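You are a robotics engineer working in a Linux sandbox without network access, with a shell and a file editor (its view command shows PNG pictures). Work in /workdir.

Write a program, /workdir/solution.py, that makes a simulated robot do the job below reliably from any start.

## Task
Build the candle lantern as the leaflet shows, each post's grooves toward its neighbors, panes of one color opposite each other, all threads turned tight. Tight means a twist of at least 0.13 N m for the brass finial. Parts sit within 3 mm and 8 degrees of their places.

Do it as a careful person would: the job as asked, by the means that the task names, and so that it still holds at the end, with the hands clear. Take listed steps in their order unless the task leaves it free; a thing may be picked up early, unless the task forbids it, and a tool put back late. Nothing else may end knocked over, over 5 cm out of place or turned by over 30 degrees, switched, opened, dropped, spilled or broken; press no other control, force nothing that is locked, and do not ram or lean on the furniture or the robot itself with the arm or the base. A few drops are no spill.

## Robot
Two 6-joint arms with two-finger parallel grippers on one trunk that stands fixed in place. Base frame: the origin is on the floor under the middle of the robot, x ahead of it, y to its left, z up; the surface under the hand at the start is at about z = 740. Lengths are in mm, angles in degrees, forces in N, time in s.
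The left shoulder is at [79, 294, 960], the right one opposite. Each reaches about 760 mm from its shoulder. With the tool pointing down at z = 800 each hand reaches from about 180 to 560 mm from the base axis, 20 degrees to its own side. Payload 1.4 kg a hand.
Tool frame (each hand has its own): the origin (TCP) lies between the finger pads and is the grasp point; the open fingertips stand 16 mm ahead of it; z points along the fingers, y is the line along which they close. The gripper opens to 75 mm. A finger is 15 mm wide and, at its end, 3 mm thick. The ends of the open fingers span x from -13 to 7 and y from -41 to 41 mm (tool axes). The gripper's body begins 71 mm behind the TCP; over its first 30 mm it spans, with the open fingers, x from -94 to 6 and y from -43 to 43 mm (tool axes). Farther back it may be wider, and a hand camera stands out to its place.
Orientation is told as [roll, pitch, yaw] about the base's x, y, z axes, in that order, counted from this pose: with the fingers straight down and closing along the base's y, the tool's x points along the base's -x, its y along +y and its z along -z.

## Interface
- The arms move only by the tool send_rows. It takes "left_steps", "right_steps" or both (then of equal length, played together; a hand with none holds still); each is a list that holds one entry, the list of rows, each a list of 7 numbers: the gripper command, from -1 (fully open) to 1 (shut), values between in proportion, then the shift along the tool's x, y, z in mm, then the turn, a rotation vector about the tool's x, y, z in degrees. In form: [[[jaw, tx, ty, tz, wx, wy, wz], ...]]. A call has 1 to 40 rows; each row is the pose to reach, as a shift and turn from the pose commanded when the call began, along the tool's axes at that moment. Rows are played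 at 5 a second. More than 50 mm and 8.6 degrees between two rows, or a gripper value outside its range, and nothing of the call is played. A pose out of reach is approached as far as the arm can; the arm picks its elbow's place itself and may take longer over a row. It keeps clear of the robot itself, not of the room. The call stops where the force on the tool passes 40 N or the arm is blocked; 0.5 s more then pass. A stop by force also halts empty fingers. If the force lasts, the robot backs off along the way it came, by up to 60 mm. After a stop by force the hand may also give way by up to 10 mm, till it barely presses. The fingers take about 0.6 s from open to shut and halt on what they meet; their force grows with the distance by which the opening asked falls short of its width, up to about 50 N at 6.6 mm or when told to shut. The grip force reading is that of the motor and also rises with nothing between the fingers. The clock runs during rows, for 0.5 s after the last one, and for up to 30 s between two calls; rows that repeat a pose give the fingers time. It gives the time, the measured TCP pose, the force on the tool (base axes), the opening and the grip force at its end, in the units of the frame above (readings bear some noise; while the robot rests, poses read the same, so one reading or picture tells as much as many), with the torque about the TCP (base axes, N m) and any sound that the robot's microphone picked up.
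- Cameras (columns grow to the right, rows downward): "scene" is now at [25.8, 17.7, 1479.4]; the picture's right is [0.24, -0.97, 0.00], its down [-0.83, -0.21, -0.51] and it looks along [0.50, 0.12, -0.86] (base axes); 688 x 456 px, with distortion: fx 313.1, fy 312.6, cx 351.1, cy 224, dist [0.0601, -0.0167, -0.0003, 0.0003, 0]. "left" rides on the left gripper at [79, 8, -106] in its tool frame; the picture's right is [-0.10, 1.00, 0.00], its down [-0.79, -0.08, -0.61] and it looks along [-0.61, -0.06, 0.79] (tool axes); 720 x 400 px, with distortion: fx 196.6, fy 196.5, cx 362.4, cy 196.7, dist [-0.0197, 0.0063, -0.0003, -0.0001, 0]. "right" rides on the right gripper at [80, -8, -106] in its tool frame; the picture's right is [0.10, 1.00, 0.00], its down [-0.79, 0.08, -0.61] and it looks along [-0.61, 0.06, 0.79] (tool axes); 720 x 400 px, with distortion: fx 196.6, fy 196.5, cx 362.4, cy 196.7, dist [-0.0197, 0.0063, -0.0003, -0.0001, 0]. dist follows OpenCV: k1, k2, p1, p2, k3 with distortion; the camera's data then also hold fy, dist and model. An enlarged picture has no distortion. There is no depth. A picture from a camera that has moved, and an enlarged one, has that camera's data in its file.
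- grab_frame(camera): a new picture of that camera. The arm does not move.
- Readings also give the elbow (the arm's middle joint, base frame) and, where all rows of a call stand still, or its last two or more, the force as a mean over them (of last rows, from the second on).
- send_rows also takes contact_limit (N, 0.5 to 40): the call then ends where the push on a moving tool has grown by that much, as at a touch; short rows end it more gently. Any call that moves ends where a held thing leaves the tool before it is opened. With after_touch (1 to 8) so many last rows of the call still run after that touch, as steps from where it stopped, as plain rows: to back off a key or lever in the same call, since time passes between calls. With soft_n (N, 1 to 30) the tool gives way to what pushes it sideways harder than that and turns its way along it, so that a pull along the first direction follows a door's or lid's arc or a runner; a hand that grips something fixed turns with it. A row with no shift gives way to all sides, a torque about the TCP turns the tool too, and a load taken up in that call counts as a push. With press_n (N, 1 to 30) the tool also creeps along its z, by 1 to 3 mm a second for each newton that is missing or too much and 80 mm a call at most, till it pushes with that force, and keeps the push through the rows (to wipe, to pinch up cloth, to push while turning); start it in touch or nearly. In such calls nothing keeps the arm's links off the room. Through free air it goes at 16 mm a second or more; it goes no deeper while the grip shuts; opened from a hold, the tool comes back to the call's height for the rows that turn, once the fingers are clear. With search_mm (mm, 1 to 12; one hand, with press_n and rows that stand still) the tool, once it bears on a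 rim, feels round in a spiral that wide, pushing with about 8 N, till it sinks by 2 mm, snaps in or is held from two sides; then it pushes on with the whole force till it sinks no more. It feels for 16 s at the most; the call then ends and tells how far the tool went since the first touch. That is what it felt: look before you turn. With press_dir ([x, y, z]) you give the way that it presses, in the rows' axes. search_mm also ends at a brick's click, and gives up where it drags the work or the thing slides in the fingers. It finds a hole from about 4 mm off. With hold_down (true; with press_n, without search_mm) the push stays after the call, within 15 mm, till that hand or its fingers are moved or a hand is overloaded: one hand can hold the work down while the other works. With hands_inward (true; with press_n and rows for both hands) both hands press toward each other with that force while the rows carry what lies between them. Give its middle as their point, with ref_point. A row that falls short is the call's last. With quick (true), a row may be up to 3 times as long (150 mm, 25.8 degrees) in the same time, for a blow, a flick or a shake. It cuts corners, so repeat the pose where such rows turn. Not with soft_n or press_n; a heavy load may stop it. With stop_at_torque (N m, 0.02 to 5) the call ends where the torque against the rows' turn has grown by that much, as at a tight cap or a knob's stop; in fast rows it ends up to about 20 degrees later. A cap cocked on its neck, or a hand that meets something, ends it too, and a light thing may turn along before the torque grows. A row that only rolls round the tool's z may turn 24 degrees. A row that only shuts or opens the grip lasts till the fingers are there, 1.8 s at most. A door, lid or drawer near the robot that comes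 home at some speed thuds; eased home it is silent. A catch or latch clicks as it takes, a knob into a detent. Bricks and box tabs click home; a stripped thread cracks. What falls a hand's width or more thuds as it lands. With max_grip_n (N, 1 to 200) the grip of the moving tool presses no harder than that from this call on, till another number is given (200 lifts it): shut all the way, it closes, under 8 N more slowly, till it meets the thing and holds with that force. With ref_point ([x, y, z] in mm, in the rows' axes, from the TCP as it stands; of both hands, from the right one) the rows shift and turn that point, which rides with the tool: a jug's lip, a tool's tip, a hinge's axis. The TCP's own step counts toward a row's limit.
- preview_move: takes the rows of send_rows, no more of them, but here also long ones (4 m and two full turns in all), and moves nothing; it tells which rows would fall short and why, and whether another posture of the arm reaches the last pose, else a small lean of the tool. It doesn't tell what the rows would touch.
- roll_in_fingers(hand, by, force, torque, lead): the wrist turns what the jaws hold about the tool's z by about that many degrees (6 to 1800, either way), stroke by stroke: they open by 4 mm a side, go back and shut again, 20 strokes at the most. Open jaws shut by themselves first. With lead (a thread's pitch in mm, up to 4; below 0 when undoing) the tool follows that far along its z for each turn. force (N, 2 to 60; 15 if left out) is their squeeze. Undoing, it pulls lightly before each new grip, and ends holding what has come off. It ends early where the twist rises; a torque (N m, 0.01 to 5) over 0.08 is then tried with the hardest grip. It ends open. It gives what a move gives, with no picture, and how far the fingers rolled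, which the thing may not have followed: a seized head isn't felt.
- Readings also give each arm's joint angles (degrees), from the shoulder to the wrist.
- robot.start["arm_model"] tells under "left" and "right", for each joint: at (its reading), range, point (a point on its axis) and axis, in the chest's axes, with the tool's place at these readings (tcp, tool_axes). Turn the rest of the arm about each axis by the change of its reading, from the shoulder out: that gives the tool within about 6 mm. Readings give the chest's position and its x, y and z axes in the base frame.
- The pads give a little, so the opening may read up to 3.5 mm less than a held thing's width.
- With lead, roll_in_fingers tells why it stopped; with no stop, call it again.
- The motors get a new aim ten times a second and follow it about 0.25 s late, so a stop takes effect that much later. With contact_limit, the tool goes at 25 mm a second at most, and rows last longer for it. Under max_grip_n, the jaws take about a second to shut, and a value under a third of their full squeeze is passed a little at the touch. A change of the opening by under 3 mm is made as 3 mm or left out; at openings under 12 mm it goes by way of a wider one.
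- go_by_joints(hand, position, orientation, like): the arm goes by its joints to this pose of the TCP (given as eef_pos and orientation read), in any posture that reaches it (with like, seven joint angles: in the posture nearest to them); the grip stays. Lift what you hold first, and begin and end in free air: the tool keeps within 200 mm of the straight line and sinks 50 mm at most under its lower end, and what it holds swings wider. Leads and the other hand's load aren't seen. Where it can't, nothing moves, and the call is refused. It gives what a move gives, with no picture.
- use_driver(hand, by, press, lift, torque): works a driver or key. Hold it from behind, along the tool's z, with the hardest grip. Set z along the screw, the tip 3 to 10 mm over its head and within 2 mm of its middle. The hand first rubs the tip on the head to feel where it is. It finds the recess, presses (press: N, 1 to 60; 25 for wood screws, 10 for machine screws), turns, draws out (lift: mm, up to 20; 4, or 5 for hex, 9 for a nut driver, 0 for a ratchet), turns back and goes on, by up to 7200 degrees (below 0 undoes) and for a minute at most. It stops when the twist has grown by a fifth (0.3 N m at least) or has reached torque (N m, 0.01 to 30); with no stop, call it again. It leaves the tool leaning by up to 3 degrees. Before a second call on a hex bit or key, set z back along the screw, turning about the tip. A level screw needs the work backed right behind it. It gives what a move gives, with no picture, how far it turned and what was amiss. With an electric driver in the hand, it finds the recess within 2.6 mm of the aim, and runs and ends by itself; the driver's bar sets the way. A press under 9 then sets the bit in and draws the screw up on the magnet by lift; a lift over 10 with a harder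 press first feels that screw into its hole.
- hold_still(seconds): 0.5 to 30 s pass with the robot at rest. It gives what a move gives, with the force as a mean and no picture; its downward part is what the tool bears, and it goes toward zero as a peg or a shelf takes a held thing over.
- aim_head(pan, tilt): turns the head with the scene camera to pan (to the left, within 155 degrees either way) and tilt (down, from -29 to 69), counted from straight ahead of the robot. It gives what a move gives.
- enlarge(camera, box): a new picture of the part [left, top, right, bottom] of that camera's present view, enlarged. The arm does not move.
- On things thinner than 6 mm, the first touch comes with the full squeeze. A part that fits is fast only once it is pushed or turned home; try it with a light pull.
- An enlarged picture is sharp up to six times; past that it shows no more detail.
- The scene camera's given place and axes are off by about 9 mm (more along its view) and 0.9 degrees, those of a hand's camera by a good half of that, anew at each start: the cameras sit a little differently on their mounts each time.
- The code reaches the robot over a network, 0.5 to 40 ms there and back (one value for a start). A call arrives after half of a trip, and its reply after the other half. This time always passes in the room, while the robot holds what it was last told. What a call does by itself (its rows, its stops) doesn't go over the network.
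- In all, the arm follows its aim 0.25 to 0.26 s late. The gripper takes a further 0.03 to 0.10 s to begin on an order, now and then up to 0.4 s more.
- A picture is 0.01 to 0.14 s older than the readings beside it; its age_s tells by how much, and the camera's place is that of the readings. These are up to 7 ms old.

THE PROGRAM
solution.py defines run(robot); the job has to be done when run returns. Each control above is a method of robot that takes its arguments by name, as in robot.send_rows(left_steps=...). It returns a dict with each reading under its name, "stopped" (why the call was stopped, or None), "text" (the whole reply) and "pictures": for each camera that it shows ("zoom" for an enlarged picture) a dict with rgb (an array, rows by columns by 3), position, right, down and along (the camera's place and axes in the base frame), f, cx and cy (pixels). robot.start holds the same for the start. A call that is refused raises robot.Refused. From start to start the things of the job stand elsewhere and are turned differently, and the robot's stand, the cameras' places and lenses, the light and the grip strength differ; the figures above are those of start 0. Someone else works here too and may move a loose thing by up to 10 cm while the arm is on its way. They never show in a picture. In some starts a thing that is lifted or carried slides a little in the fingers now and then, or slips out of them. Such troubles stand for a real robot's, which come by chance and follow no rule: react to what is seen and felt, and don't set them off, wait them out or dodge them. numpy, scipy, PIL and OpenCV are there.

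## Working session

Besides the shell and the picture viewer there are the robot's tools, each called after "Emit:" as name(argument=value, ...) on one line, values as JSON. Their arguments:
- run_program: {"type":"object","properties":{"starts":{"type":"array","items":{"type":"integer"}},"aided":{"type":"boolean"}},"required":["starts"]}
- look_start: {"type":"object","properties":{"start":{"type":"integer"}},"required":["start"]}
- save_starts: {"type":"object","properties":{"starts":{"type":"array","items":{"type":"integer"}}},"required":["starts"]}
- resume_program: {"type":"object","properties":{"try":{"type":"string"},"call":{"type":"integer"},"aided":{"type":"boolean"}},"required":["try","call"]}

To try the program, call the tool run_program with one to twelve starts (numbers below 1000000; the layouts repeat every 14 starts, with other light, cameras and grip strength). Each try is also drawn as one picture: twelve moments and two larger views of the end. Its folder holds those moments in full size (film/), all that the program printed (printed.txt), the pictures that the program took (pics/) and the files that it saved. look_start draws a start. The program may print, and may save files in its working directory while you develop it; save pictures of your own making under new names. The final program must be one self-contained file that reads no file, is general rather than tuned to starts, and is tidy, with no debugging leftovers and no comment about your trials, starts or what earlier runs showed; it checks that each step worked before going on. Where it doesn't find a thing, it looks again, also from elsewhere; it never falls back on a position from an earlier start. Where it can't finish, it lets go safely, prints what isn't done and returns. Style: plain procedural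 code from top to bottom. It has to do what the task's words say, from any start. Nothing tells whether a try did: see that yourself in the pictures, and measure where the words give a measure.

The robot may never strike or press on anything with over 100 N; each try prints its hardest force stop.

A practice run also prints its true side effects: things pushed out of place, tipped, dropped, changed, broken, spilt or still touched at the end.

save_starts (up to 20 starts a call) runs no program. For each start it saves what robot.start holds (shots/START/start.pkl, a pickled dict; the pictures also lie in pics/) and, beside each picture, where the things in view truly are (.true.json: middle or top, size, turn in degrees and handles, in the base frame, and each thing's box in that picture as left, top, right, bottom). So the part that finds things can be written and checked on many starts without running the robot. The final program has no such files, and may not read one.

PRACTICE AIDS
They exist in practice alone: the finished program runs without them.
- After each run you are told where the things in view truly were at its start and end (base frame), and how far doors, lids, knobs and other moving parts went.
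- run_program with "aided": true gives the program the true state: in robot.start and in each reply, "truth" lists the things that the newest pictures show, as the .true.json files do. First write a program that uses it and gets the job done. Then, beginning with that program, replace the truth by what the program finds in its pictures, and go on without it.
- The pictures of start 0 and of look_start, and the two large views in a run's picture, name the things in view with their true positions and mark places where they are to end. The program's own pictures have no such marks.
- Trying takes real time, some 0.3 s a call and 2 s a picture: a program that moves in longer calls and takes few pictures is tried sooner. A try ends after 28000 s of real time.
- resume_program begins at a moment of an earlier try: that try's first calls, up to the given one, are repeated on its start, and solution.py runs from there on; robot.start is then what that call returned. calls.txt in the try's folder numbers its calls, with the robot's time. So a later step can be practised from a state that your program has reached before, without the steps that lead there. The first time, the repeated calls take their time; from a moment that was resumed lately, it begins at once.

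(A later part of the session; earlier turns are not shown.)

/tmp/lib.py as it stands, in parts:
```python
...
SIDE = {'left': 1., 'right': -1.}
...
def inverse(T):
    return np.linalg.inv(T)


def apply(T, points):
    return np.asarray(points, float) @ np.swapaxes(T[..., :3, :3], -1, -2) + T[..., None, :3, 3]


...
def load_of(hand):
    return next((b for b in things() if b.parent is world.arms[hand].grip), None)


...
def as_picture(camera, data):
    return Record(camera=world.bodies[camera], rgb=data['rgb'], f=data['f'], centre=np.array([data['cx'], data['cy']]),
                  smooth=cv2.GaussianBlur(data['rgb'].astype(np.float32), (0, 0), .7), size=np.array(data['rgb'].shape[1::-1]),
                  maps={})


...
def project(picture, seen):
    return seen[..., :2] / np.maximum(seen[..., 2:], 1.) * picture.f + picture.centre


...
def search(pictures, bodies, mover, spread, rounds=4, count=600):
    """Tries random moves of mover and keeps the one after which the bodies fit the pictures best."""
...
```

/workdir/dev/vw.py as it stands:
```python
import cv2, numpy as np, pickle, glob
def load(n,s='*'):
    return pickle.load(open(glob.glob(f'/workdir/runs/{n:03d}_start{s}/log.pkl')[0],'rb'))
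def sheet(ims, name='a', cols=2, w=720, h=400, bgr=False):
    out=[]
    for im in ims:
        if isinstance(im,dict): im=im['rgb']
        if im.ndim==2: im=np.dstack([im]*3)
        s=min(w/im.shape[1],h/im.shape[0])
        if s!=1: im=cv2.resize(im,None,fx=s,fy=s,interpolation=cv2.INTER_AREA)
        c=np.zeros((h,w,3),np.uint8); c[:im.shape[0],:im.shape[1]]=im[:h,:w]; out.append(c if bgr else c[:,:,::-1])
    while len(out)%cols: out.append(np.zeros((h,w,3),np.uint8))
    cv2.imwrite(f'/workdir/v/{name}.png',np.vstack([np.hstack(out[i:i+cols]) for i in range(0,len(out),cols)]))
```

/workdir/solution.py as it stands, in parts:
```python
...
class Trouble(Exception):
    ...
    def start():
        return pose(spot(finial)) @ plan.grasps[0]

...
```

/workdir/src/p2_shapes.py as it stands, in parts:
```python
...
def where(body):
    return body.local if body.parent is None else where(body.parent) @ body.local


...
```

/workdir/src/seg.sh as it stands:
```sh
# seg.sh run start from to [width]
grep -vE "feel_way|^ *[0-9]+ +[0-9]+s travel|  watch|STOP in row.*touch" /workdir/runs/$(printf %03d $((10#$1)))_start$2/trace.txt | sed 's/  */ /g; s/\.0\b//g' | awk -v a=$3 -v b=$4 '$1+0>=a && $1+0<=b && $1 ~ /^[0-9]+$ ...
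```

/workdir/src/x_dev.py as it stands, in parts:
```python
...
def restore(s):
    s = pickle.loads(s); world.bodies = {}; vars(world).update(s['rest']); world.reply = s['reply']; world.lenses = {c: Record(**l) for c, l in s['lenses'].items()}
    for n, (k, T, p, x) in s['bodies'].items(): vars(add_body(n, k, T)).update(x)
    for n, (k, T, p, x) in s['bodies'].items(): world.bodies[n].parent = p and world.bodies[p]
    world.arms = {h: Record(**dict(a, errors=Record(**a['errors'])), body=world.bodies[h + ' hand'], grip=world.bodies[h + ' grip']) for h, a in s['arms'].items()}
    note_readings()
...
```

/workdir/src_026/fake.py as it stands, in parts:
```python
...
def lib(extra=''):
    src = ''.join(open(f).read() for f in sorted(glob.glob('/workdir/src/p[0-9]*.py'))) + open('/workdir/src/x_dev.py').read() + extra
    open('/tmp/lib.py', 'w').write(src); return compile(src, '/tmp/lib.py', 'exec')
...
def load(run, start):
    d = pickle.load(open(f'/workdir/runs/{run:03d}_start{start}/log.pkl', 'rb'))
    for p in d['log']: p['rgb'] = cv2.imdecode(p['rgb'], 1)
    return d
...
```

```bash
cd /workdir/src; sh seg.sh 50 119 520 706 230; sh seg.sh 50 113 518 700 | cut -c1-220 | head -40
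```

```text
 520 727s look r n2 post 3 0.86/389 base 0.90/459 drift 1/0.1 off 0.1 slide [ -0.4 -0.2 -0.5 -0.3 -160.3 -0.3] miss [-0. -0.3 7.9 -0. 0.2 -0.2]
 526 734s look r n2 base 0.89/437 post 3 0.89/459 drift 0.9/0.1 off 0.6 at [ 50.4 50.5 15.6 -0.1 -0.3 179.3]
 537 741s persist fit_panes 
 537 741s carry pane 0 left tilt 25 cost 0.5 to [ -0. -50. 20. 0. 0. 180.] real 816
 542 750s look l n2 rack 0.90/871 pane 0 0.86/277 drift 0.7/0.1 off 2.1 at [ -0.4 -67.3 8. 2.3 0. -0.2]
 547 756s take width 4.2
 552 760s draw_out [1.24, 0.62]
 554 766s DROP pane 0 [192.3 67.3 930.3]
 555 767s STOP None ['heard: thud, thud'] [ 0.7 -0.9 1.1]
 557 769s travel TROUBLE the pane 0 slipped out of the fingers
 557 769s carry TROUBLE the pane 0 slipped out of the fingers
 557 769s regroup None 
 573 776s find_lost scene [('pane 0', [])]
 573 776s likeliest pane 0 1 [0.99, 0.89, 0.67, 0.61, 0.61, 0.6, 0.58, 0.56] [717. 520. 793. 59.] [731. 528. 808. 120.] [706. 532. 794. 45.]
 580 795s likeliest pane 0 3 [0.61, 0.59, 0.58, 0.5] [786. 568. 753. 97.] [785. 559. 752. 86.] [799. 559. 752. 85.]
 580 795s recognise pane 0 False TRUE []
 587 809s likeliest pane 0 3 [0.27, 0.26, 0.24, 0.23] [222. 36. 787. 92.] [224. 61. 792. 98.] [223. 71. 794. 80.]
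 587 809s recognise pane 0 False TRUE []
 594 820s likeliest pane 0 3 [0.4, 0.34, 0.32, 0.3] [219. -54. 789. 95.] [217. -6. 788. 94.] [215. -27. 795. 78.]
 594 820s recognise pane 0 False TRUE []
 601 833s likeliest pane 0 3 [0.59, 0.57, 0.49, 0.45] [786. 561. 756. 82.] [801. 557. 754. 83.] [795. 539. 763. 105.]
 601 833s recognise pane 0 False TRUE []
 608 847s likeliest pane 0 3 [0.35, 0.32, 0.31, 0.31] [214. 31. 798. 106.] [217. 60. 784. 89.] [209. 61. 812. 146.]
 608 847s recognise pane 0 False TRUE []
 608 847s seek_from_above ['pane 0']
 616 868s find_lost left [('pane 0', [])]
 616 868s likeliest pane 0 1 [0.4, 0.34, 0.3, 0.3, 0.28, 0.28, 0.22, 0.21] [256. 274. 784. 95.] [214. 427. 797. 120.] [256. 251. 783. 86.]
 623 881s likeliest pane 0 3 [0.32, 0.32, 0.32, 0.31] [216. 268. 784. 90.] [216. 246. 784. 90.] [216. 225. 784. 90.]
 623 881s recognise pane 0 False TRUE []
 630 891s likeliest pane 0 3 [0.24, 0.23, 0.23, 0.21] [217. 418. 784. 90.] [216. 393. 790. 84.] [215. 434. 792. 98.]
 630 891s recognise pane 0 False TRUE []
 639 915s find_lost right [('pane 0', [])]
 639 915s likeliest pane 0 1 [0.45, 0.45, 0.39, 0.39, 0.37, 0.36, 0.28, 0.28] [252. 112. 794. 103.] [259. 116. 809. 139.] [249. 66. 887. 90.]
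 646 927s likeliest pane 0 3 [0.26, 0.24, 0.23, 0.21] [215. 160. 787. 86.] [216. 93. 788. 95.] [215. 118. 791. 82.]
 646 927s recognise pane 0 False TRUE []
 653 935s likeliest pane 0 3 [0.34, 0.31, 0.29, 0.28] [222. 101. 787. 87.] [220. 100. 805. 11.] [221. 36. 804. 9.]
 653 935s recognise pane 0 False TRUE []
 660 944s likeliest pane 0 3 [0.22, 0.21, 0.2, 0.19] [216. 76. 786. 88.] [217. 38. 787. 87.] [211. 45. 809. 55.]
 660 944s recognise pane 0 False TRUE []
 667 955s likeliest pane 0 3 [0.13, 0.11, 0.11, 0.1] [205. 152. 785. 95.] [203. 181. 793. 106.] [207. 141. 781. 90.]
 667 955s recognise pane 0 False TRUE []
 675 973s find_lost right [('pane 0', [])]
 675 973s likeliest pane 0 1 [0.34, 0.34, 0.18, 0.18, 0.13, 0.12, 0.11, 0.11] [ 768. -307. 787. 123.] [233. 61. 895. 94.] [289. -51. 832. 112.]
 682 986s likeliest pane 0 3 [0.32, 0.3, 0.3, 0.24] [216. 34. 793. 80.] [216. 55. 792. 82.] [215. 56. 790. 97.]
 682 986s recognise pane 0 False TRUE []
 690 1004s find_lost left [('pane 0', [])]
 690 1004s likeliest pane 0 1 [1.18, 0.99, 0.96, 0.83, 0.75, 0.64, 0.62, 0.61] [711. 558. 782. 122.] [729. 549. 777. 117.] [711. 539. 783. 122.]
 694 1011s likeliest pane 0 2 [0.97, 0.82, 0.8, 0.78] [792. 565. 748. 90.] [730. 578. 774. 87.] [755. 556. 772. 110.]
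 694 1011s recognise pane 0 True [730. 577.6 773.9] lean 87 fallen None score 0.81 TRUE []
 695 1018s carry pane 0 left tilt 70 cost 3.7 to [ -0. -50. 20. 0. 0. 180.] real 1162
 700 1025s look l n2 pane 0 0.72/190 drift 0.2/0 off 0.9 at [ 722. 636.3 776.4 49.4 -105.4 105.7]
 705 1032s take TROUBLE the fingers did not get the pane 0
 705 1032s carry TROUBLE the fingers did not get the pane 0
 705 1032s regroup pane 0 
 518 724s persist fit_panes 
 518 724s carry pane 0 left tilt 25 cost 0.4 to [ 50. -0. 20. -0. -0. -90.] real 804
 523 731s look l n2 rack 0.81/850 pane 0 0.75/234 drift 0.6/0.2 off 1 at [ 0.5 -67.1 8. 4.4 -0. -0.1]
 528 738s take width 4.2
 533 743s draw_out [1.3, 0.88]
 535 746s DROP pane 0 [415.4 377.2 807.2]
 538 749s travel TROUBLE the pane 0 slipped out of the fingers
 538 749s carry TROUBLE the pane 0 slipped out of the fingers
 538 749s regroup None 
 554 754s find_lost scene [('pane 0', [])]
 554 754s likeliest pane 0 1 [2.25, 2.15, 2.03, 1.95, 1.91, 1.9, 1.9, 1.79] [480. 359. 757. 91.] [476. 357. 759. 87.] [452. 341. 795. 109.]
 561 775s likeliest pane 0 3 [1.71, 1.7, 1.14, 1.06] [481. 358. 759. 92.] [480. 358. 758. 88.] [465. 372. 758. 78.]
 561 775s recognise pane 0 True [480.2 358.1 758.5] lean 88 fallen None score 1.63 TRUE []
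 563 791s carry pane 0 left tilt 30 cost 10.2 to [ 0. 50. 20. 0. 0. 0.] real 876
 568 797s look l n2 pane 0 0.88/359 drift 0.6/0.1 off 0.8 at [539.5 363.8 755.8 -50.5 -78. 60.4]
 573 804s take width 4.8
 581 825s look l n3 pane 0 0.58/298 base 0.84/149 drift 0.8/0.1 off 1 slide [ -3.4 -4.8 3.8 3.1 149.8 4.7] miss [ 1.3 -19.7 146.1 -5.4 -0.2 3.1]
 587 831s look l n3 pane 0 0.93/282 base 0.92/164 drift 1.1/0.1 off 0.2 slide [ 0.3 -2.7 -0.3 -4.3 149.3 2.3] miss [ 0.8 -2.4 124. -0.4 -0.4 -2.6]
 593 835s look l n3 pane 0 0.92/244 base 0.92/155 drift 1.2/0.1 off 0.6 slide [ 0.1 -0.1 -0. -1.2 149.8 3.8] miss [ -0. -0.6 122.5 0. -0.5 -0.1]
 599 839s look l n3 pane 0 0.93/270 base 0.92/158 drift 1.5/0.2 off 0.2 slide [ -0. -0. -0.1 -1. 149.2 3.6] miss [ -0.2 0.2 119.2 0.1 0. 0. ]
 606 843s look l n3 pane 0 0.87/273 base 0.94/156 drift 1.7/0.1 off 0.7 slide [ 0.1 0.1 -0.1 -0.9 149.3 3.5] miss [ 0.4 -1.4 122.5 -0.2 -0.1 0.1]
 612 847s look l n3 pane 0 0.94/247 base 0.92/154 drift 1.5/0.1 off 0.3 slide [ -0.1 -0.1 -0. -1. 149.3 3.5] miss [ 0.3 -0.1 124.1 0. -0.1 0. ]
 618 851s look l n3 pane 0 0.87/264 base 0.95/153 drift 1.4/0 off 0.2 slide [ 0. -0. -0.1 -0.9 148.6 3.5] miss [ 0.8 -0.9 119.4 -0.1 -0.2 -0. ]
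 625 855s look l n3 pane 0 0.94/258 base 0.93/159 drift 1.6/0.1 off 0.3 slide [ 0. -0.1 0.1 -1. 149.4 3.4] miss [ 1. 0.1 123.5 0. -0.5 -0.1]
 631 860s look l n3 pane 0 0.94/264 base 0.90/157 drift 1.6/0.1 off 0.6 slide [ -0. 0.1 0.1 -0.9 148.7 3.6] miss [ -1.7 1. 119.2 -0.1 0. -0.1]
 638 864s look l n3 pane 0 0.88/270 base 0.90/155 drift 1.6/0 off 0.6 slide [ -0. 0. 0.1 -0.9 149. 3.4] miss [ -0.3 -1.5 121.8 -0.3 -0.3 -0. ]
 644 867s look l n3 pane 0 0.92/246 base 0.94/159 drift 1.5/0.1 off 0.2 slide [ 0.1 -0. -0.2 -1. 149.1 3.5] miss [ -0.3 0. 124.2 -0. -0.2 0. ]
 651 873s look l n3 pane 0 0.94/271 base 0.92/156 drift 1.3/0.1 off 0.1 slide [ 0. -0. 0. -1. 148.6 3.5] miss [ 0.1 0.4 119.4 0. 0.1 0.1]
 658 877s look l n3 pane 0 0.92/265 base 0.94/159 drift 1.3/0.1 off 0.5 slide [ -0.1 0. -0.2 -1. 148.9 3.4] miss [ 0.8 0.1 123.1 -0.2 -0. 0.1]
 664 881s look l n3 pane 0 0.90/262 base 0.94/156 drift 1.4/0.1 off 0.3 slide [ -0. -0. 0. -1. 148.4 3.5] miss [ 0.6 0.6 119.2 0.1 -0.2 -0.1]
 671 885s look l n3 pane 0 0.90/183 base 0.93/158 drift 1.5/0 off 0.5 slide [ 0. -0.1 0.1 -0.9 148.7 3.3] miss [ 0.7 0.8 123.8 0.3 -0.2 -0. ]
 677 889s look l n3 pane 0 0.92/264 base 0.92/159 drift 1.5/0.1 off 0.2 slide [ 0. -0. -0.1 -1.2 148.7 3.8] miss [ 0.8 0.2 123.8 0. -0.3 -0.1]
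 683 893s look l n3 pane 0 0.94/265 base 0.92/157 drift 1.5/0.1 off 0.3 slide [ -0. 0.1 0.1 -1. 148.6 3.9] miss [ 0.3 0.3 119.3 0.2 -0.2 -0. ]
 690 897s look l n3 pane 0 0.94/264 base 0.95/153 drift 1.7/0.1 off 0.8 slide [ -0. 0. 0.2 -1. 148.8 3.6] miss [ 0.2 -0.5 121.6 -0.1 -0.4 -0. ]
 696 901s look l n3 pane 0 0.93/270 base 0.91/156 drift 1.2/0.1 off 0.2 slide [ 0. -0. -0.1 -1.1 148. 3.6] miss [ 0. 1.4 119.5 0.1 -0.1 -0. ]
```

```bash
cd /workdir/src; cat t_p.py; python3 t_p.py 50:113:593 2>&1 | tail -3; sh seg.sh 50 117 280 541 | grep -v " look " | cut -c1-200
```

```text
# show logged looks: t_p.py run start call [call...]
from fake import *
exec(lib())
def pics_of(e):
    return [as_picture(p['cam'], dict(p, rgb=cv2.imdecode(p['rgb'],1))) for p in e['pics']]
if __name__=='__main__':
    ims=[]
    for a in sys.argv[1:]:
        run,S,c=map(int,a.split(':'))
        d=pickle.load(open(f'/workdir/runs/{run:03d}_start{S}/log.pkl','rb'))
        e=min([e for e in d['log'] if e['f']=='look'],key=lambda e:abs(e['call']+3-c)); restore(e['after'])
        for p in pics_of(e): ims.append(draw(p,[b for b in things() if found(b)]))
    sheet(ims,'p',2)
 287 363s take width 19.5
 292 366s draw_out [1.62, 1.01]
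 294 370s DROP post 3 [ 341.8 -113.1 945.3]
 295 372s STOP None ['heard: thud'] [-1.2 -0.8 -0.6]
 297 374s travel TROUBLE the post 3 slipped out of the fingers
 297 374s carry TROUBLE the post 3 slipped out of the fingers
 297 374s regroup None 
 313 381s find_lost scene [('post 3', [])]
 313 381s likeliest post 3 1 [2.74, 2.59, 2.5, 2.49, 2.49, 2.47, 2.37, 2.32] [ 253. -188. 761. 98.] [ 257. -182. 760. 98.] [ 251. -179. 776. 114.]
 320 400s likeliest post 3 3 [1.88, 1.83, 1.58, 1.55] [ 256. -191. 749. 90.] [ 257. -189. 749. 90.] [ 245. -203. 749. 90.]
 320 400s recognise post 3 True [ 255.9 -190.4 748.7] lean 90 fallen None score 1.86 TRUE []
 322 415s carry post 3 right tilt 90 cost 3.5 to [318. 298. 740. 0. 0. 140.6] real 489
 332 428s take width 19.5
 333 430s travel TROUBLE no free way for the right arm
 333 430s carry TROUBLE no free way for the right arm
 333 430s regroup None 
 345 443s carry post 3 right tilt 90 cost 2.2 to [318. 298. 740. 0. 0. 140.6] real 522
 350 463s STOP None ["right hand out of reach, approached as far as the arm can: row 9 (row 9: the arm would meet the robot's body; short by 3 mm and 0 degrees)", 'the right forearm leant on something
 351 464s STOP None ['the right forearm leant on something, up to 4 N'] [ 0.1 -0.1 1. ]
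 359 474s likeliest post 3 3 [0.9, 0.75, 0.58, 0.53] [316. 301. 802. 180.] [318. 298. 802. 4.] [343. 262. 762. 100.]
 359 474s recognise post 3 True [315.9 301.3 802. ] lean 0 None score 0.87 TRUE []
 359 474s carry post 3 left tilt 35 cost 1 to [ 50. -50. 15. 0. 0. 90.] real 552
 370 498s take width 19.5
 404 537s carry post 1 right tilt 35 cost 1.1 to [-50. 50. 15. -0. -0. -90.] real 621
 415 554s take width 19.5
 420 558s draw_out [1.61, 1.01]
 455 595s carry post 0 right tilt 45 cost 4.2 to [ 50. 50. 15. -0. -0. -90.] real 693
 466 611s take width 19.5
 471 615s draw_out [1.66, 0.81]
 509 655s carry post 0 right tilt 20 cost 0.6 to [ 50. 50. 15. 0. 0. 180.] real 766
 520 674s take width 19.5
 541 692s persist fit_panes 
 541 692s carry pane 0 left tilt 30 cost 0.6 to [ -0. -50. 20. 0. 0. 180.] real 813
```

View /workdir/v/p.png

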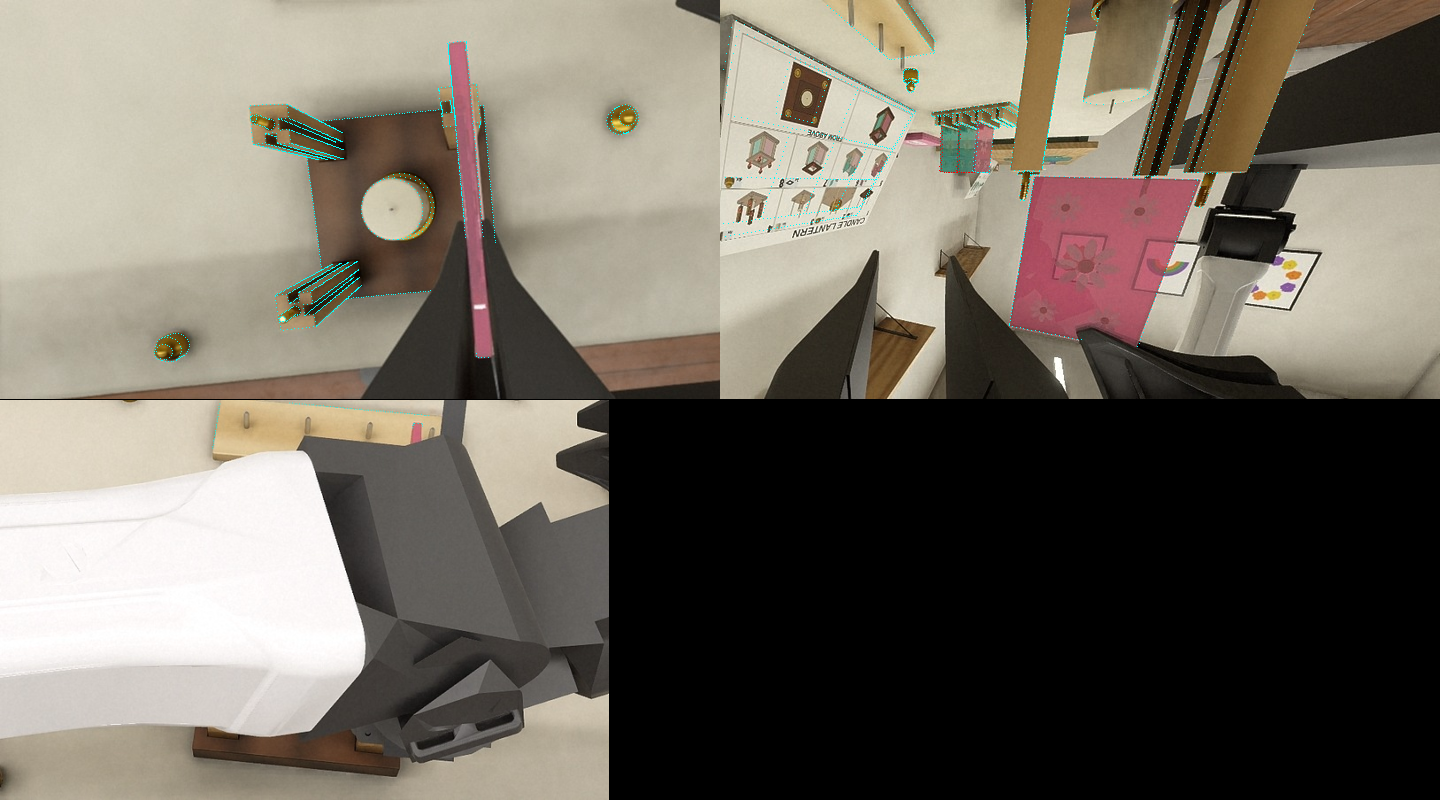

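```bash
cd /workdir; sed -n 1,110p src/p2_shapes.py | grep -n -i "pane\|groove\|POST" ; awk '$1>=587 && $1<=625' runs/050_start113/trace.txt | grep -v " look " | cut -c1-150 | head -30; ls runs/050_start113/pics | wc -l; ls runs/050_start113/pics | tail -3
```

```text
7:POST_HEIGHT, PANE_HEIGHT, FRAME_HEIGHT, CUP_FLOOR = 124., 119., 10., 3.
10:PANES = ('pink pane', 'teal pane')
18:         'post': QUARTERS @ pose((-ROD_PITCH, -ROD_PITCH, POCKET_FLOOR)),
19:         'frame': pose([(0, 0, POCKET_FLOOR + POST_HEIGHT)]),
21:         **dict.fromkeys(PANES, QUARTERS @ pose((0, ROD_PITCH, BASE_TOP)))}
 589  834s   feel_way left 0.0 [-0.1  1.7 -0.5]
 594  836s   feel_way left 0.0 [-0.5  0.1 -0.5]
 595  838s    STOP in row 5 touch  [-0.2  0.7 -0.7]
 595  838s   feel_way left 8.2 [-0.2  0.7 -0.7]
 602  842s   feel_way left 0.0 [ 0.   0.6 -0.7]
 608  846s   feel_way left 0.0 [ 0.  -0.6  0. ]
 613  848s   feel_way left 0.0 [-0.2  0.  -0.9]
 614  850s    STOP in row 4 touch  [ 0.2  1.1 -1. ]
 614  850s   feel_way left 8.0 [ 0.2  1.1 -1. ]
 621  854s   feel_way left 0.0 [ 0.  -1.5 -1.1]
768
893_zoom.png
894_zoom.json
894_zoom.png
```

```bash
cd /workdir/src; cat > /tmp/t_q.py <<'E'
import sys; sys.path.insert(0,'/workdir/src')
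from fake import *
exec(lib())
ims=[]
for a in sys.argv[1:]:
    run,S,c=map(int,a.split(':'))
    d=pickle.load(open(f'/workdir/runs/{run:03d}_start{S}/log.pkl','rb'))
    e=min([e for e in d['log'] if e['f']=='look'],key=lambda e:abs(e['call']+3-c)); restore(e['after'])
    b=[load_of(h) for h in SIDE if load_of(h)][0]
    for p in e['pics'][:2]:
        P=as_picture(p['cam'], dict(p, rgb=cv2.imdecode(p['rgb'],1)))
        for x in (-44.5,44.5):
            u,v=project(P,apply(inverse(where(P.camera))@where(b),np.array([[x,0,0.]])))[0]
            M=np.array([[5,0,180-5*u],[0,5,180-5*v]]); ims.append(cv2.warpAffine(np.clip(P.rgb,0,255).astype(np.uint8),M,(360,360),flags=cv2.INTER_CUBIC))
sheet(ims,'p',4)
E
python3 /tmp/t_q.py 50:113:599 50:113:651 50:114:666 2>&1 | tail -3
```

```text
(no output)
```

View /workdir/v/p.png

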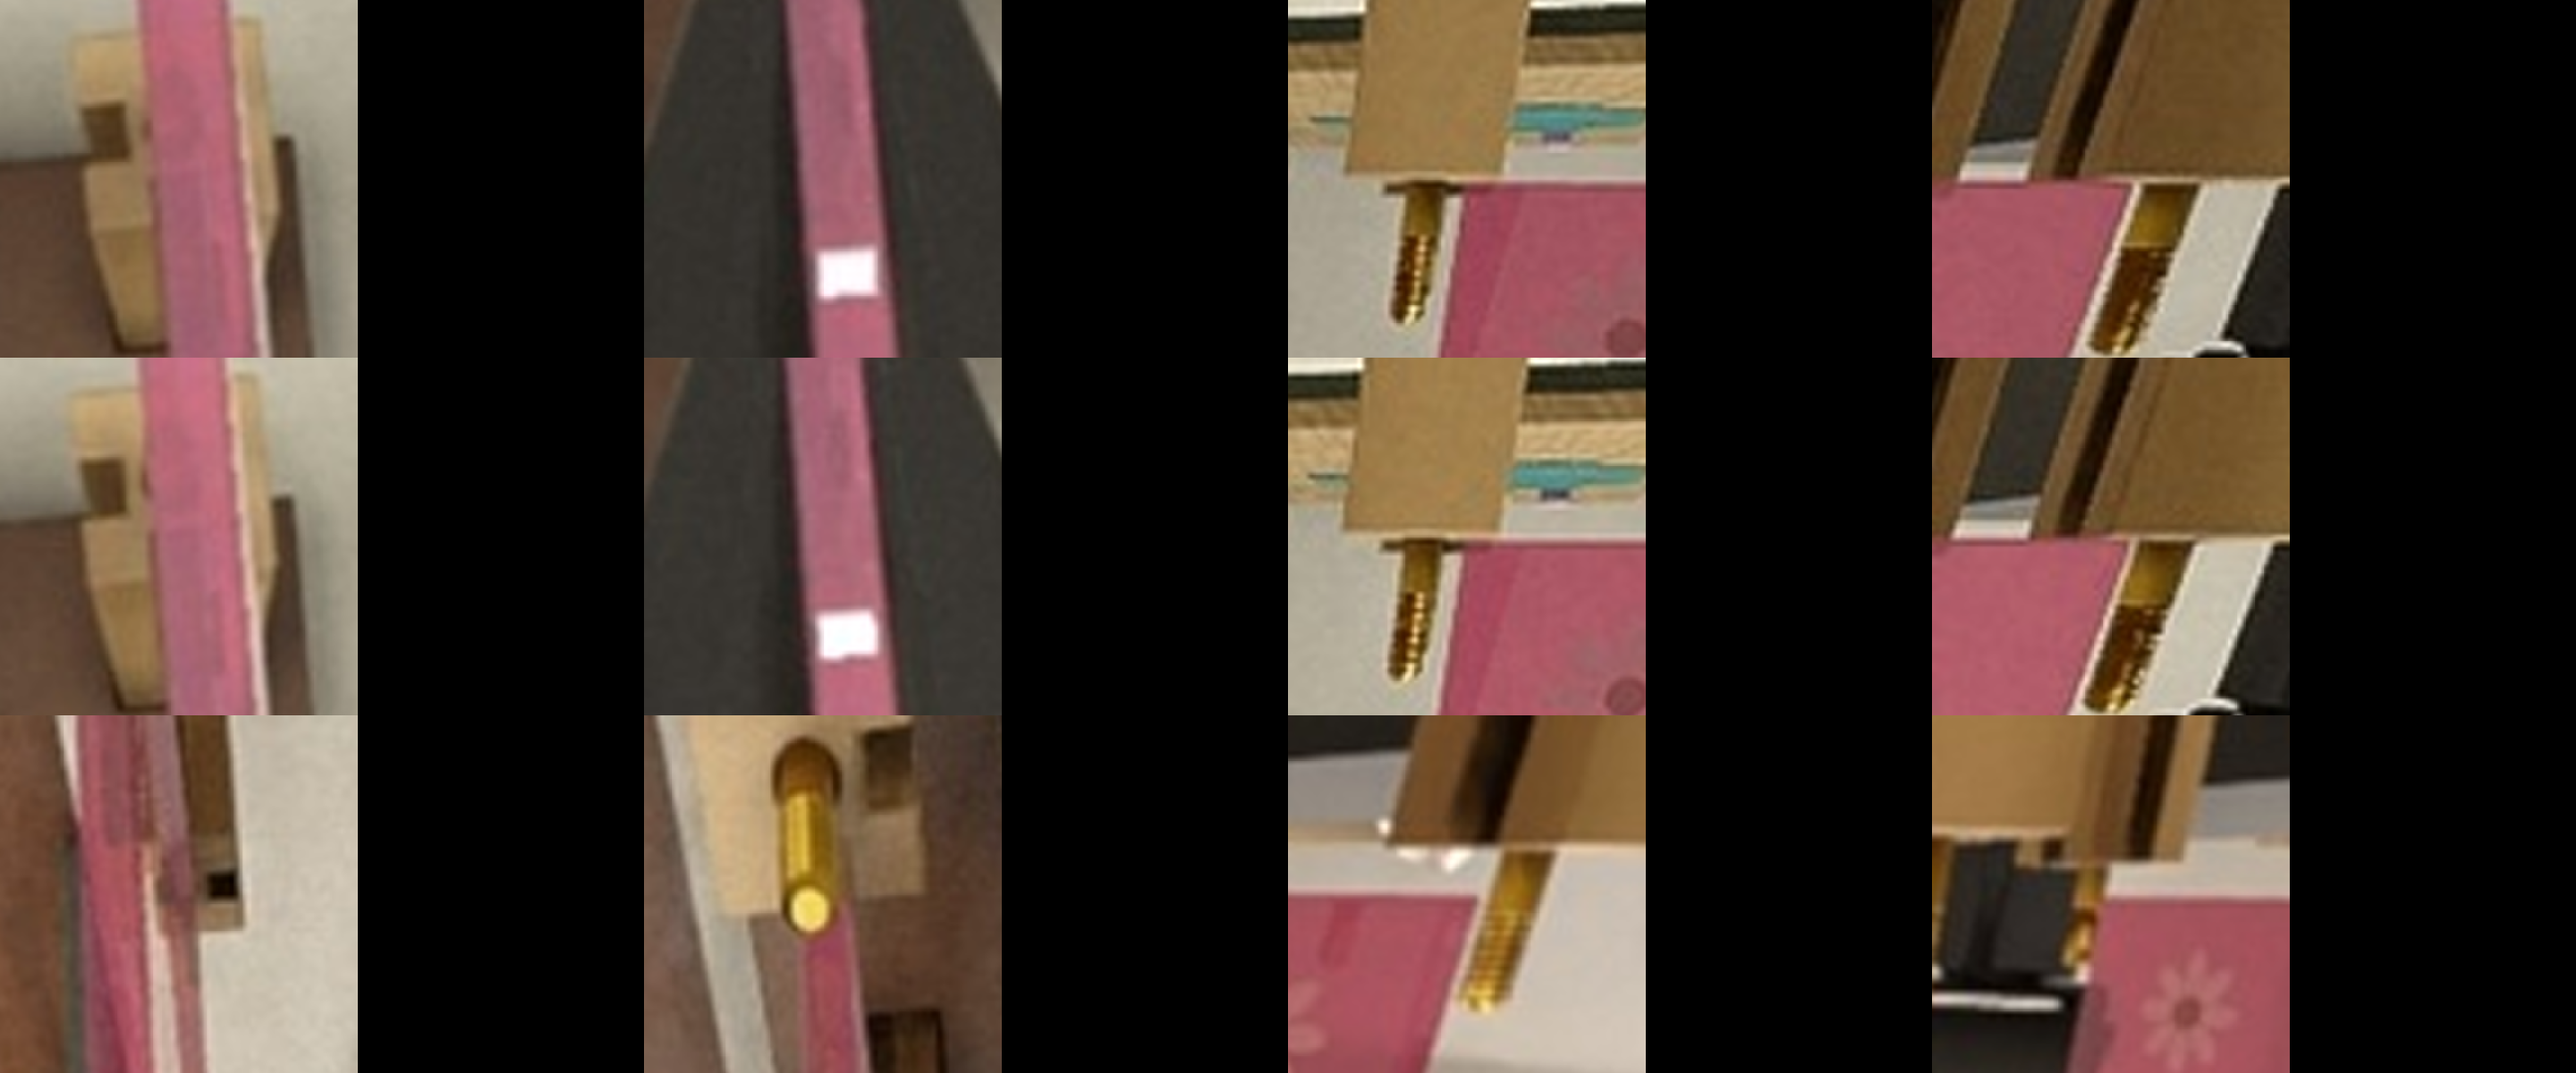

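```bash
cd /workdir/runs; cat > /workdir/src/t_ins.py <<'E'
import sys,re,glob,collections
import numpy as np
kind=sys.argv[1]; ent=dict(pane=119,post=144,finial=4.5,frame=20)[kind]
H=collections.Counter(); rows=[]
for f in sorted(sum([glob.glob('/workdir/runs/%s_*/trace.txt'%r) for r in sys.argv[2:]],[])):
    cur=None
    for l in open(f):
        if re.search(r's carry \S+ .*(left|right) tilt',l):
            if cur: rows.append(cur)
            cur=[f.split('/')[3],l.split()[0],l.split()[3:8],[]] if (' carry '+kind) in l else None
        elif cur and ' miss [' in l: cur[3].append(np.array(l.split('miss [')[1].strip(' ]\n').split(),float))
    if cur: rows.append(cur)
for r in rows:
    m=r[3]; blocked=[i for i in range(1,len(m)) if abs(m[i][2]-ent)<2.2]
    H[len(blocked)]+=1
    if blocked: print(r[0],r[1],' '.join(r[2]),len(blocked),[ (m[i-1][[0,1,5]].tolist(), m[i][[0,1,2]].tolist()) for i in blocked[:2]])
print(H)
ok=np.array([m[i-1] for r in rows for m in [r[3]] for i in range(1,len(m)) if m[i][2]<ent-2.2<m[i-1][2]]); print('before ok: std',ok.std(0).round(2),'max',np.abs(ok).max(0))
ok=np.array([m[i] for r in rows for m in [r[3]] for i in range(1,len(m)) if m[i][2]<ent-2.2<m[i-1][2]]); print('after ok: std',ok.std(0).round(2),'mean',ok.mean(0).round(2),'max',np.abs(ok).max(0))
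E
python3 /workdir/src/t_ins.py pane 045 050
```

```text
045_start85 580 pane 1 left tilt 30 1 [([0.1, 0.9, -0.0], [-1.3, -0.8, 117.5])]
045_start86 498 pane 1 left tilt 25 1 [([3.3, -7.3, 1.2], [2.6, 0.8, 120.4])]
045_start93 467 pane 1 left tilt 35 1 [([1.6, -1.2, -0.3], [0.3, -0.3, 121.1])]
045_start94 667 pane 3 left tilt 40 8 [([0.9, -0.4, 0.1], [-0.5, 1.0, 120.4]), ([0.5, -0.4, -0.2], [-1.4, -0.3, 120.7])]
045_start94 868 pane 3 left tilt 40 8 [([0.4, 0.4, 0.0], [-0.7, -0.1, 120.4]), ([-0.3, -0.5, 0.1], [-1.2, 1.9, 119.9])]
045_start94 1035 pane 3 left tilt 39 8 [([0.8, 0.3, -0.1], [-0.6, 0.1, 119.7]), ([-0.2, 0.3, 0.3], [-1.6, 0.4, 119.5])]
045_start94 1242 pane 3 left tilt 40 8 [([0.7, -0.2, -0.1], [2.9, -0.9, 119.5]), ([0.7, 0.5, -0.1], [-0.7, 1.8, 120.0])]
045_start94 1432 pane 3 left tilt 40 9 [([-0.0, 0.2, 0.0], [-1.1, 0.4, 119.9]), ([-0.2, -1.0, 0.1], [1.3, 0.3, 119.0])]
045_start94 1593 pane 3 left tilt 40 8 [([-0.9, 0.1, 0.1], [-1.1, -0.5, 119.7]), ([-0.7, 0.1, 0.1], [0.2, 0.6, 119.7])]
045_start94 1789 pane 3 left tilt 40 8 [([0.3, -0.8, 0.1], [-1.1, 1.2, 119.8]), ([-0.3, -0.1, -0.0], [0.1, -0.9, 119.9])]
045_start94 1967 pane 3 left tilt 40 8 [([-0.7, 0.7, 0.1], [0.6, -0.1, 119.9]), ([0.2, 0.2, 0.0], [0.7, -0.5, 120.2])]
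045_start94 2105 pane 3 left tilt 38 9 [([0.5, 3.3, 0.1], [-0.3, -0.2, 120.8]), ([-0.3, -0.2, 0.1], [-0.5, -0.3, 120.0])]
045_start94 2270 pane 3 left tilt 40 8 [([0.8, 0.6, 0.2], [-1.0, 1.0, 120.1]), ([0.3, -0.3, 0.1], [-0.6, 0.7, 120.0])]
045_start94 2481 pane 3 left tilt 41 8 [([-0.7, 0.1, 0.0], [-1.1, 0.7, 120.4]), ([-0.0, -0.9, 0.0], [-0.5, -0.2, 120.0])]
045_start94 2642 pane 3 left tilt 39 8 [([-0.8, 0.0, 0.1], [-0.9, -0.2, 120.1]), ([-0.6, -0.4, -0.2], [-0.7, -0.1, 120.3])]
045_start96 572 pane 3 left tilt 45 1 [([-0.9, -2.1, -0.1], [0.1, -2.4, 121.1])]
050_start110 559 pane 0 left tilt 35 1 [([2.7, 3.6, 1.0], [2.0, 0.2, 119.9])]
050_start110 676 pane 1 left tilt 50 1 [([1.8, 0.5, 0.7], [2.3, 1.6, 120.2])]
050_start113 563 pane 0 left tilt 30 8 [([-0.0, -0.6, -0.1], [-0.2, 0.2, 119.2]), ([0.3, -0.1, 0.0], [0.8, -0.9, 119.4])]
050_start114 680 pane 2 left tilt 30 1 [([0.3, -0.2, 0.6], [1.0, -0.2, 118.1])]
Counter({0: 103, 8: 11, 1: 7, 9: 2})
before ok: std [0.54 0.51 1.   0.18 0.19 0.17] max [  1.4   1.3 126.2   0.6   0.6   0.4]
after ok: std [0.73 0.49 0.96 0.16 0.2  0.15] mean [ 2.0000e-01  3.0000e-02  1.1138e+02 -1.0000e-02 -9.0000e-02 -2.0000e-02] max [  1.5   0.9 113.1   0.4   0.4   0.4]
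```

```bash
cd /workdir/src; ls ../runs/050_start113/ ; cat > /tmp/e_t.py <<'E'
def run(robot):
    for t in robot.start.get('truth', []): print(t)
    r = robot.grab_frame(camera='right')
    for t in r.get('truth', []):
        if 'pane' in t['name'] or 'post' in t['name']: print({k: v for k, v in t.items() if k not in ('box',)})
E
cp /tmp/e_t.py ../solution.py
```

```text
calls.txt
film
film.png
log.pkl
pics
printed.txt
solution.py
trace.txt
```

Emit:
resume_program(try="050_start113", call=593, aided=true)

```text
start 113: the program ran to its end; ended at 835 s after 1 calls; force stops 0; side effects: lantern pane is still touched; picture: runs/051_start113/film.png
truly, at the start (base frame, mm): lantern base middle [401.0, 233.0, 820.0], turned -101.0 degrees; grooved post middle [513.0, 48.0, 814.0], turned -91.0 degrees; grooved post middle [513.0, -2.0, 814.0], turned -91.0 degrees; grooved post middle [512.0, -52.0, 814.0], turned -91.0 degrees; grooved post middle [512.0, -102.0, 814.0], turned -91.0 degrees; candle cup middle [355.0, 416.0, 749.0], turned 167.0 degrees; pillar candle middle [551.0, 306.0, 774.0], turned -147.0 degrees; pink pane middle [436.0, 419.0, 808.0], turned -77.0 degrees; teal pane middle [524.0, 440.0, 808.0], turned -77.0 degrees; pink pane middle [485.0, 430.0, 808.0], turned -77.0 degrees; teal pane middle [572.0, 451.0, 808.0], turned -77.0 degrees; top frame middle [297.0, 17.0, 745.0], turned 29.0 degrees; brass finial middle [580.0, -179.0, 752.0], turned -103.0 degrees; brass finial middle [219.0, 195.0, 752.0], turned -147.0 degrees; brass finial middle [548.0, 149.0, 752.0], turned 161.0 degrees; brass finial middle [365.0, -193.0, 752.0], turned -101.0 degrees
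truly, at the end (base frame, mm): lantern base middle [316.0, -13.0, 820.0], turned 179.0 degrees; grooved post middle [366.0, -64.0, 818.0], turned 90.0 degrees; grooved post middle [367.0, 37.0, 818.0], turned 177.0 degrees; grooved post middle [265.0, -62.0, 818.0], turned -1.0 degrees; grooved post middle [266.0, 38.0, 818.0], turned -91.0 degrees; candle cup middle [315.0, -13.0, 765.0], turned 93.0 degrees; pillar candle middle [315.0, -14.0, 794.0], turned 93.0 degrees; pink pane middle [316.0, -65.0, 943.0], turned -1.0 degrees; teal pane middle [523.0, 439.0, 808.0], turned -77.0 degrees; pink pane middle [481.0, 430.0, 808.0], turned -77.0 degrees; teal pane middle [567.0, 450.0, 808.0], turned -77.0 degrees; top frame middle [481.0, -333.0, 745.0], turned 29.0 degrees; brass finial middle [580.0, -179.0, 752.0], turned -103.0 degrees; brass finial middle [219.0, 195.0, 752.0], turned -147.0 degrees; brass finial middle [548.0, 149.0, 752.0], turned 161.0 degrees; brass finial middle [365.0, -193.0, 752.0], turned -101.0 degrees
e', 'centre': [315.0, -14.0, 794.0], 'size': [40.0, 40.0, 69.0], 'yaw': 93.0, 'tilt': 0, 'foot_top_z': [760.0, 829.0]}
{'name': 'pink pane', 'centre': [316.0, -65.0, 943.0], 'size': [89.0, 5.0, 119.0], 'yaw': -1.0, 'tilt': 177, 'foot_top_z': [883.0, 1003.0]}
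{'name': 'teal pane', 'centre': [523.0, 439.0, 808.0], 'size': [89.0, 5.0, 119.0], 'yaw': -77.0, 'tilt': 3, 'foot_top_z': [748.0, 867.0]}
{'name': 'pink pane', 'centre': [481.0, 430.0, 808.0], 'size': [89.0, 5.0, 119.0], 'yaw': -77.0, 'tilt': 0, 'foot_top_z': [748.0, 867.0]}
{'name': 'teal pane', 'centre': [567.0, 450.0, 808.0], 'size': [89.0, 5.0, 119.0], 'yaw': -77.0, 'tilt': 2, 'foot_top_z': [748.0, 867.0]}
{'name': 'top frame', 'centre': [481.0, -333.0, 745.0], 'size': [140.0, 140.0, 10.0], 'yaw': 29.0, 'tilt': 0, 'foot_top_z': [740.0, 750.0]}
{'name': 'brass finial', 'centre': [580.0, -179.0, 752.0], 'size': [22.0, 22.0, 25.0], 'yaw': -103.0, 'tilt': 0, 'foot_top_z': [740.0, 765.0]}
{'name': 'brass finial', 'centre': [219.0, 195.0, 752.0], 'size': [22.0, 22.0, 25.0], 'yaw': -147.0, 'tilt': 0, 'foot_top_z': [740.0, 765.0]}
{'name': 'brass finial', 'centre': [548.0, 149.0, 752.0], 'size': [22.0, 22.0, 25.0], 'yaw': 161.0, 'tilt': 0, 'foot_top_z': [740.0, 765.0]}
{'name': 'brass finial', 'centre': [365.0, -193.0, 752.0], 'size': [22.0, 22.0, 25.0], 'yaw': -101.0, 'tilt': 0, 'foot_top_z': [740.0, 765.0]}
{'name': 'grooved post', 'centre': [366.0, -64.0, 818.0], 'size': [20.0, 20.0, 124.0], 'yaw': 90.0, 'tilt': 0, 'foot_top_z': [756.0, 880.0]}
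{'name': 'grooved post', 'centre': [367.0, 37.0, 818.0], 'size': [20.0, 20.0, 124.0], 'yaw': 177.0, 'tilt': 0, 'foot_top_z': [756.0, 880.0]}
{'name': 'grooved post', 'centre': [265.0, -62.0, 818.0], 'size': [20.0, 20.0, 124.0], 'yaw': -1.0, 'tilt': 0, 'foot_top_z': [756.0, 880.0]}
{'name': 'grooved post', 'centre': [266.0, 38.0, 818.0], 'size': [20.0, 20.0, 124.0], 'yaw': -91.0, 'tilt': 0, 'foot_top_z': [756.0, 880.0]}
{'name': 'pink pane', 'centre': [316.0, -65.0, 943.0], 'size': [89.0, 5.0, 119.0], 'yaw': -1.0, 'tilt': 177, 'foot_top_z': [883.0, 1003.0]}
{'name': 'teal pane', 'centre': [523.0, 439.0, 808.0], 'size': [89.0, 5.0, 119.0], 'yaw': -77.0, 'tilt': 3, 'foot_top_z': [748.0, 867.0]}
{'name': 'pink pane', 'centre': [481.0, 430.0, 808.0], 'size': [89.0, 5.0, 119.0], 'yaw': -77.0, 'tilt': 0, 'foot_top_z': [748.0, 867.0]}
{'name': 'teal pane', 'centre': [567.0, 450.0, 808.0], 'size': [89.0, 5.0, 119.0], 'yaw': -77.0, 'tilt': 2, 'foot_top_z': [748.0, 867.0]}
```

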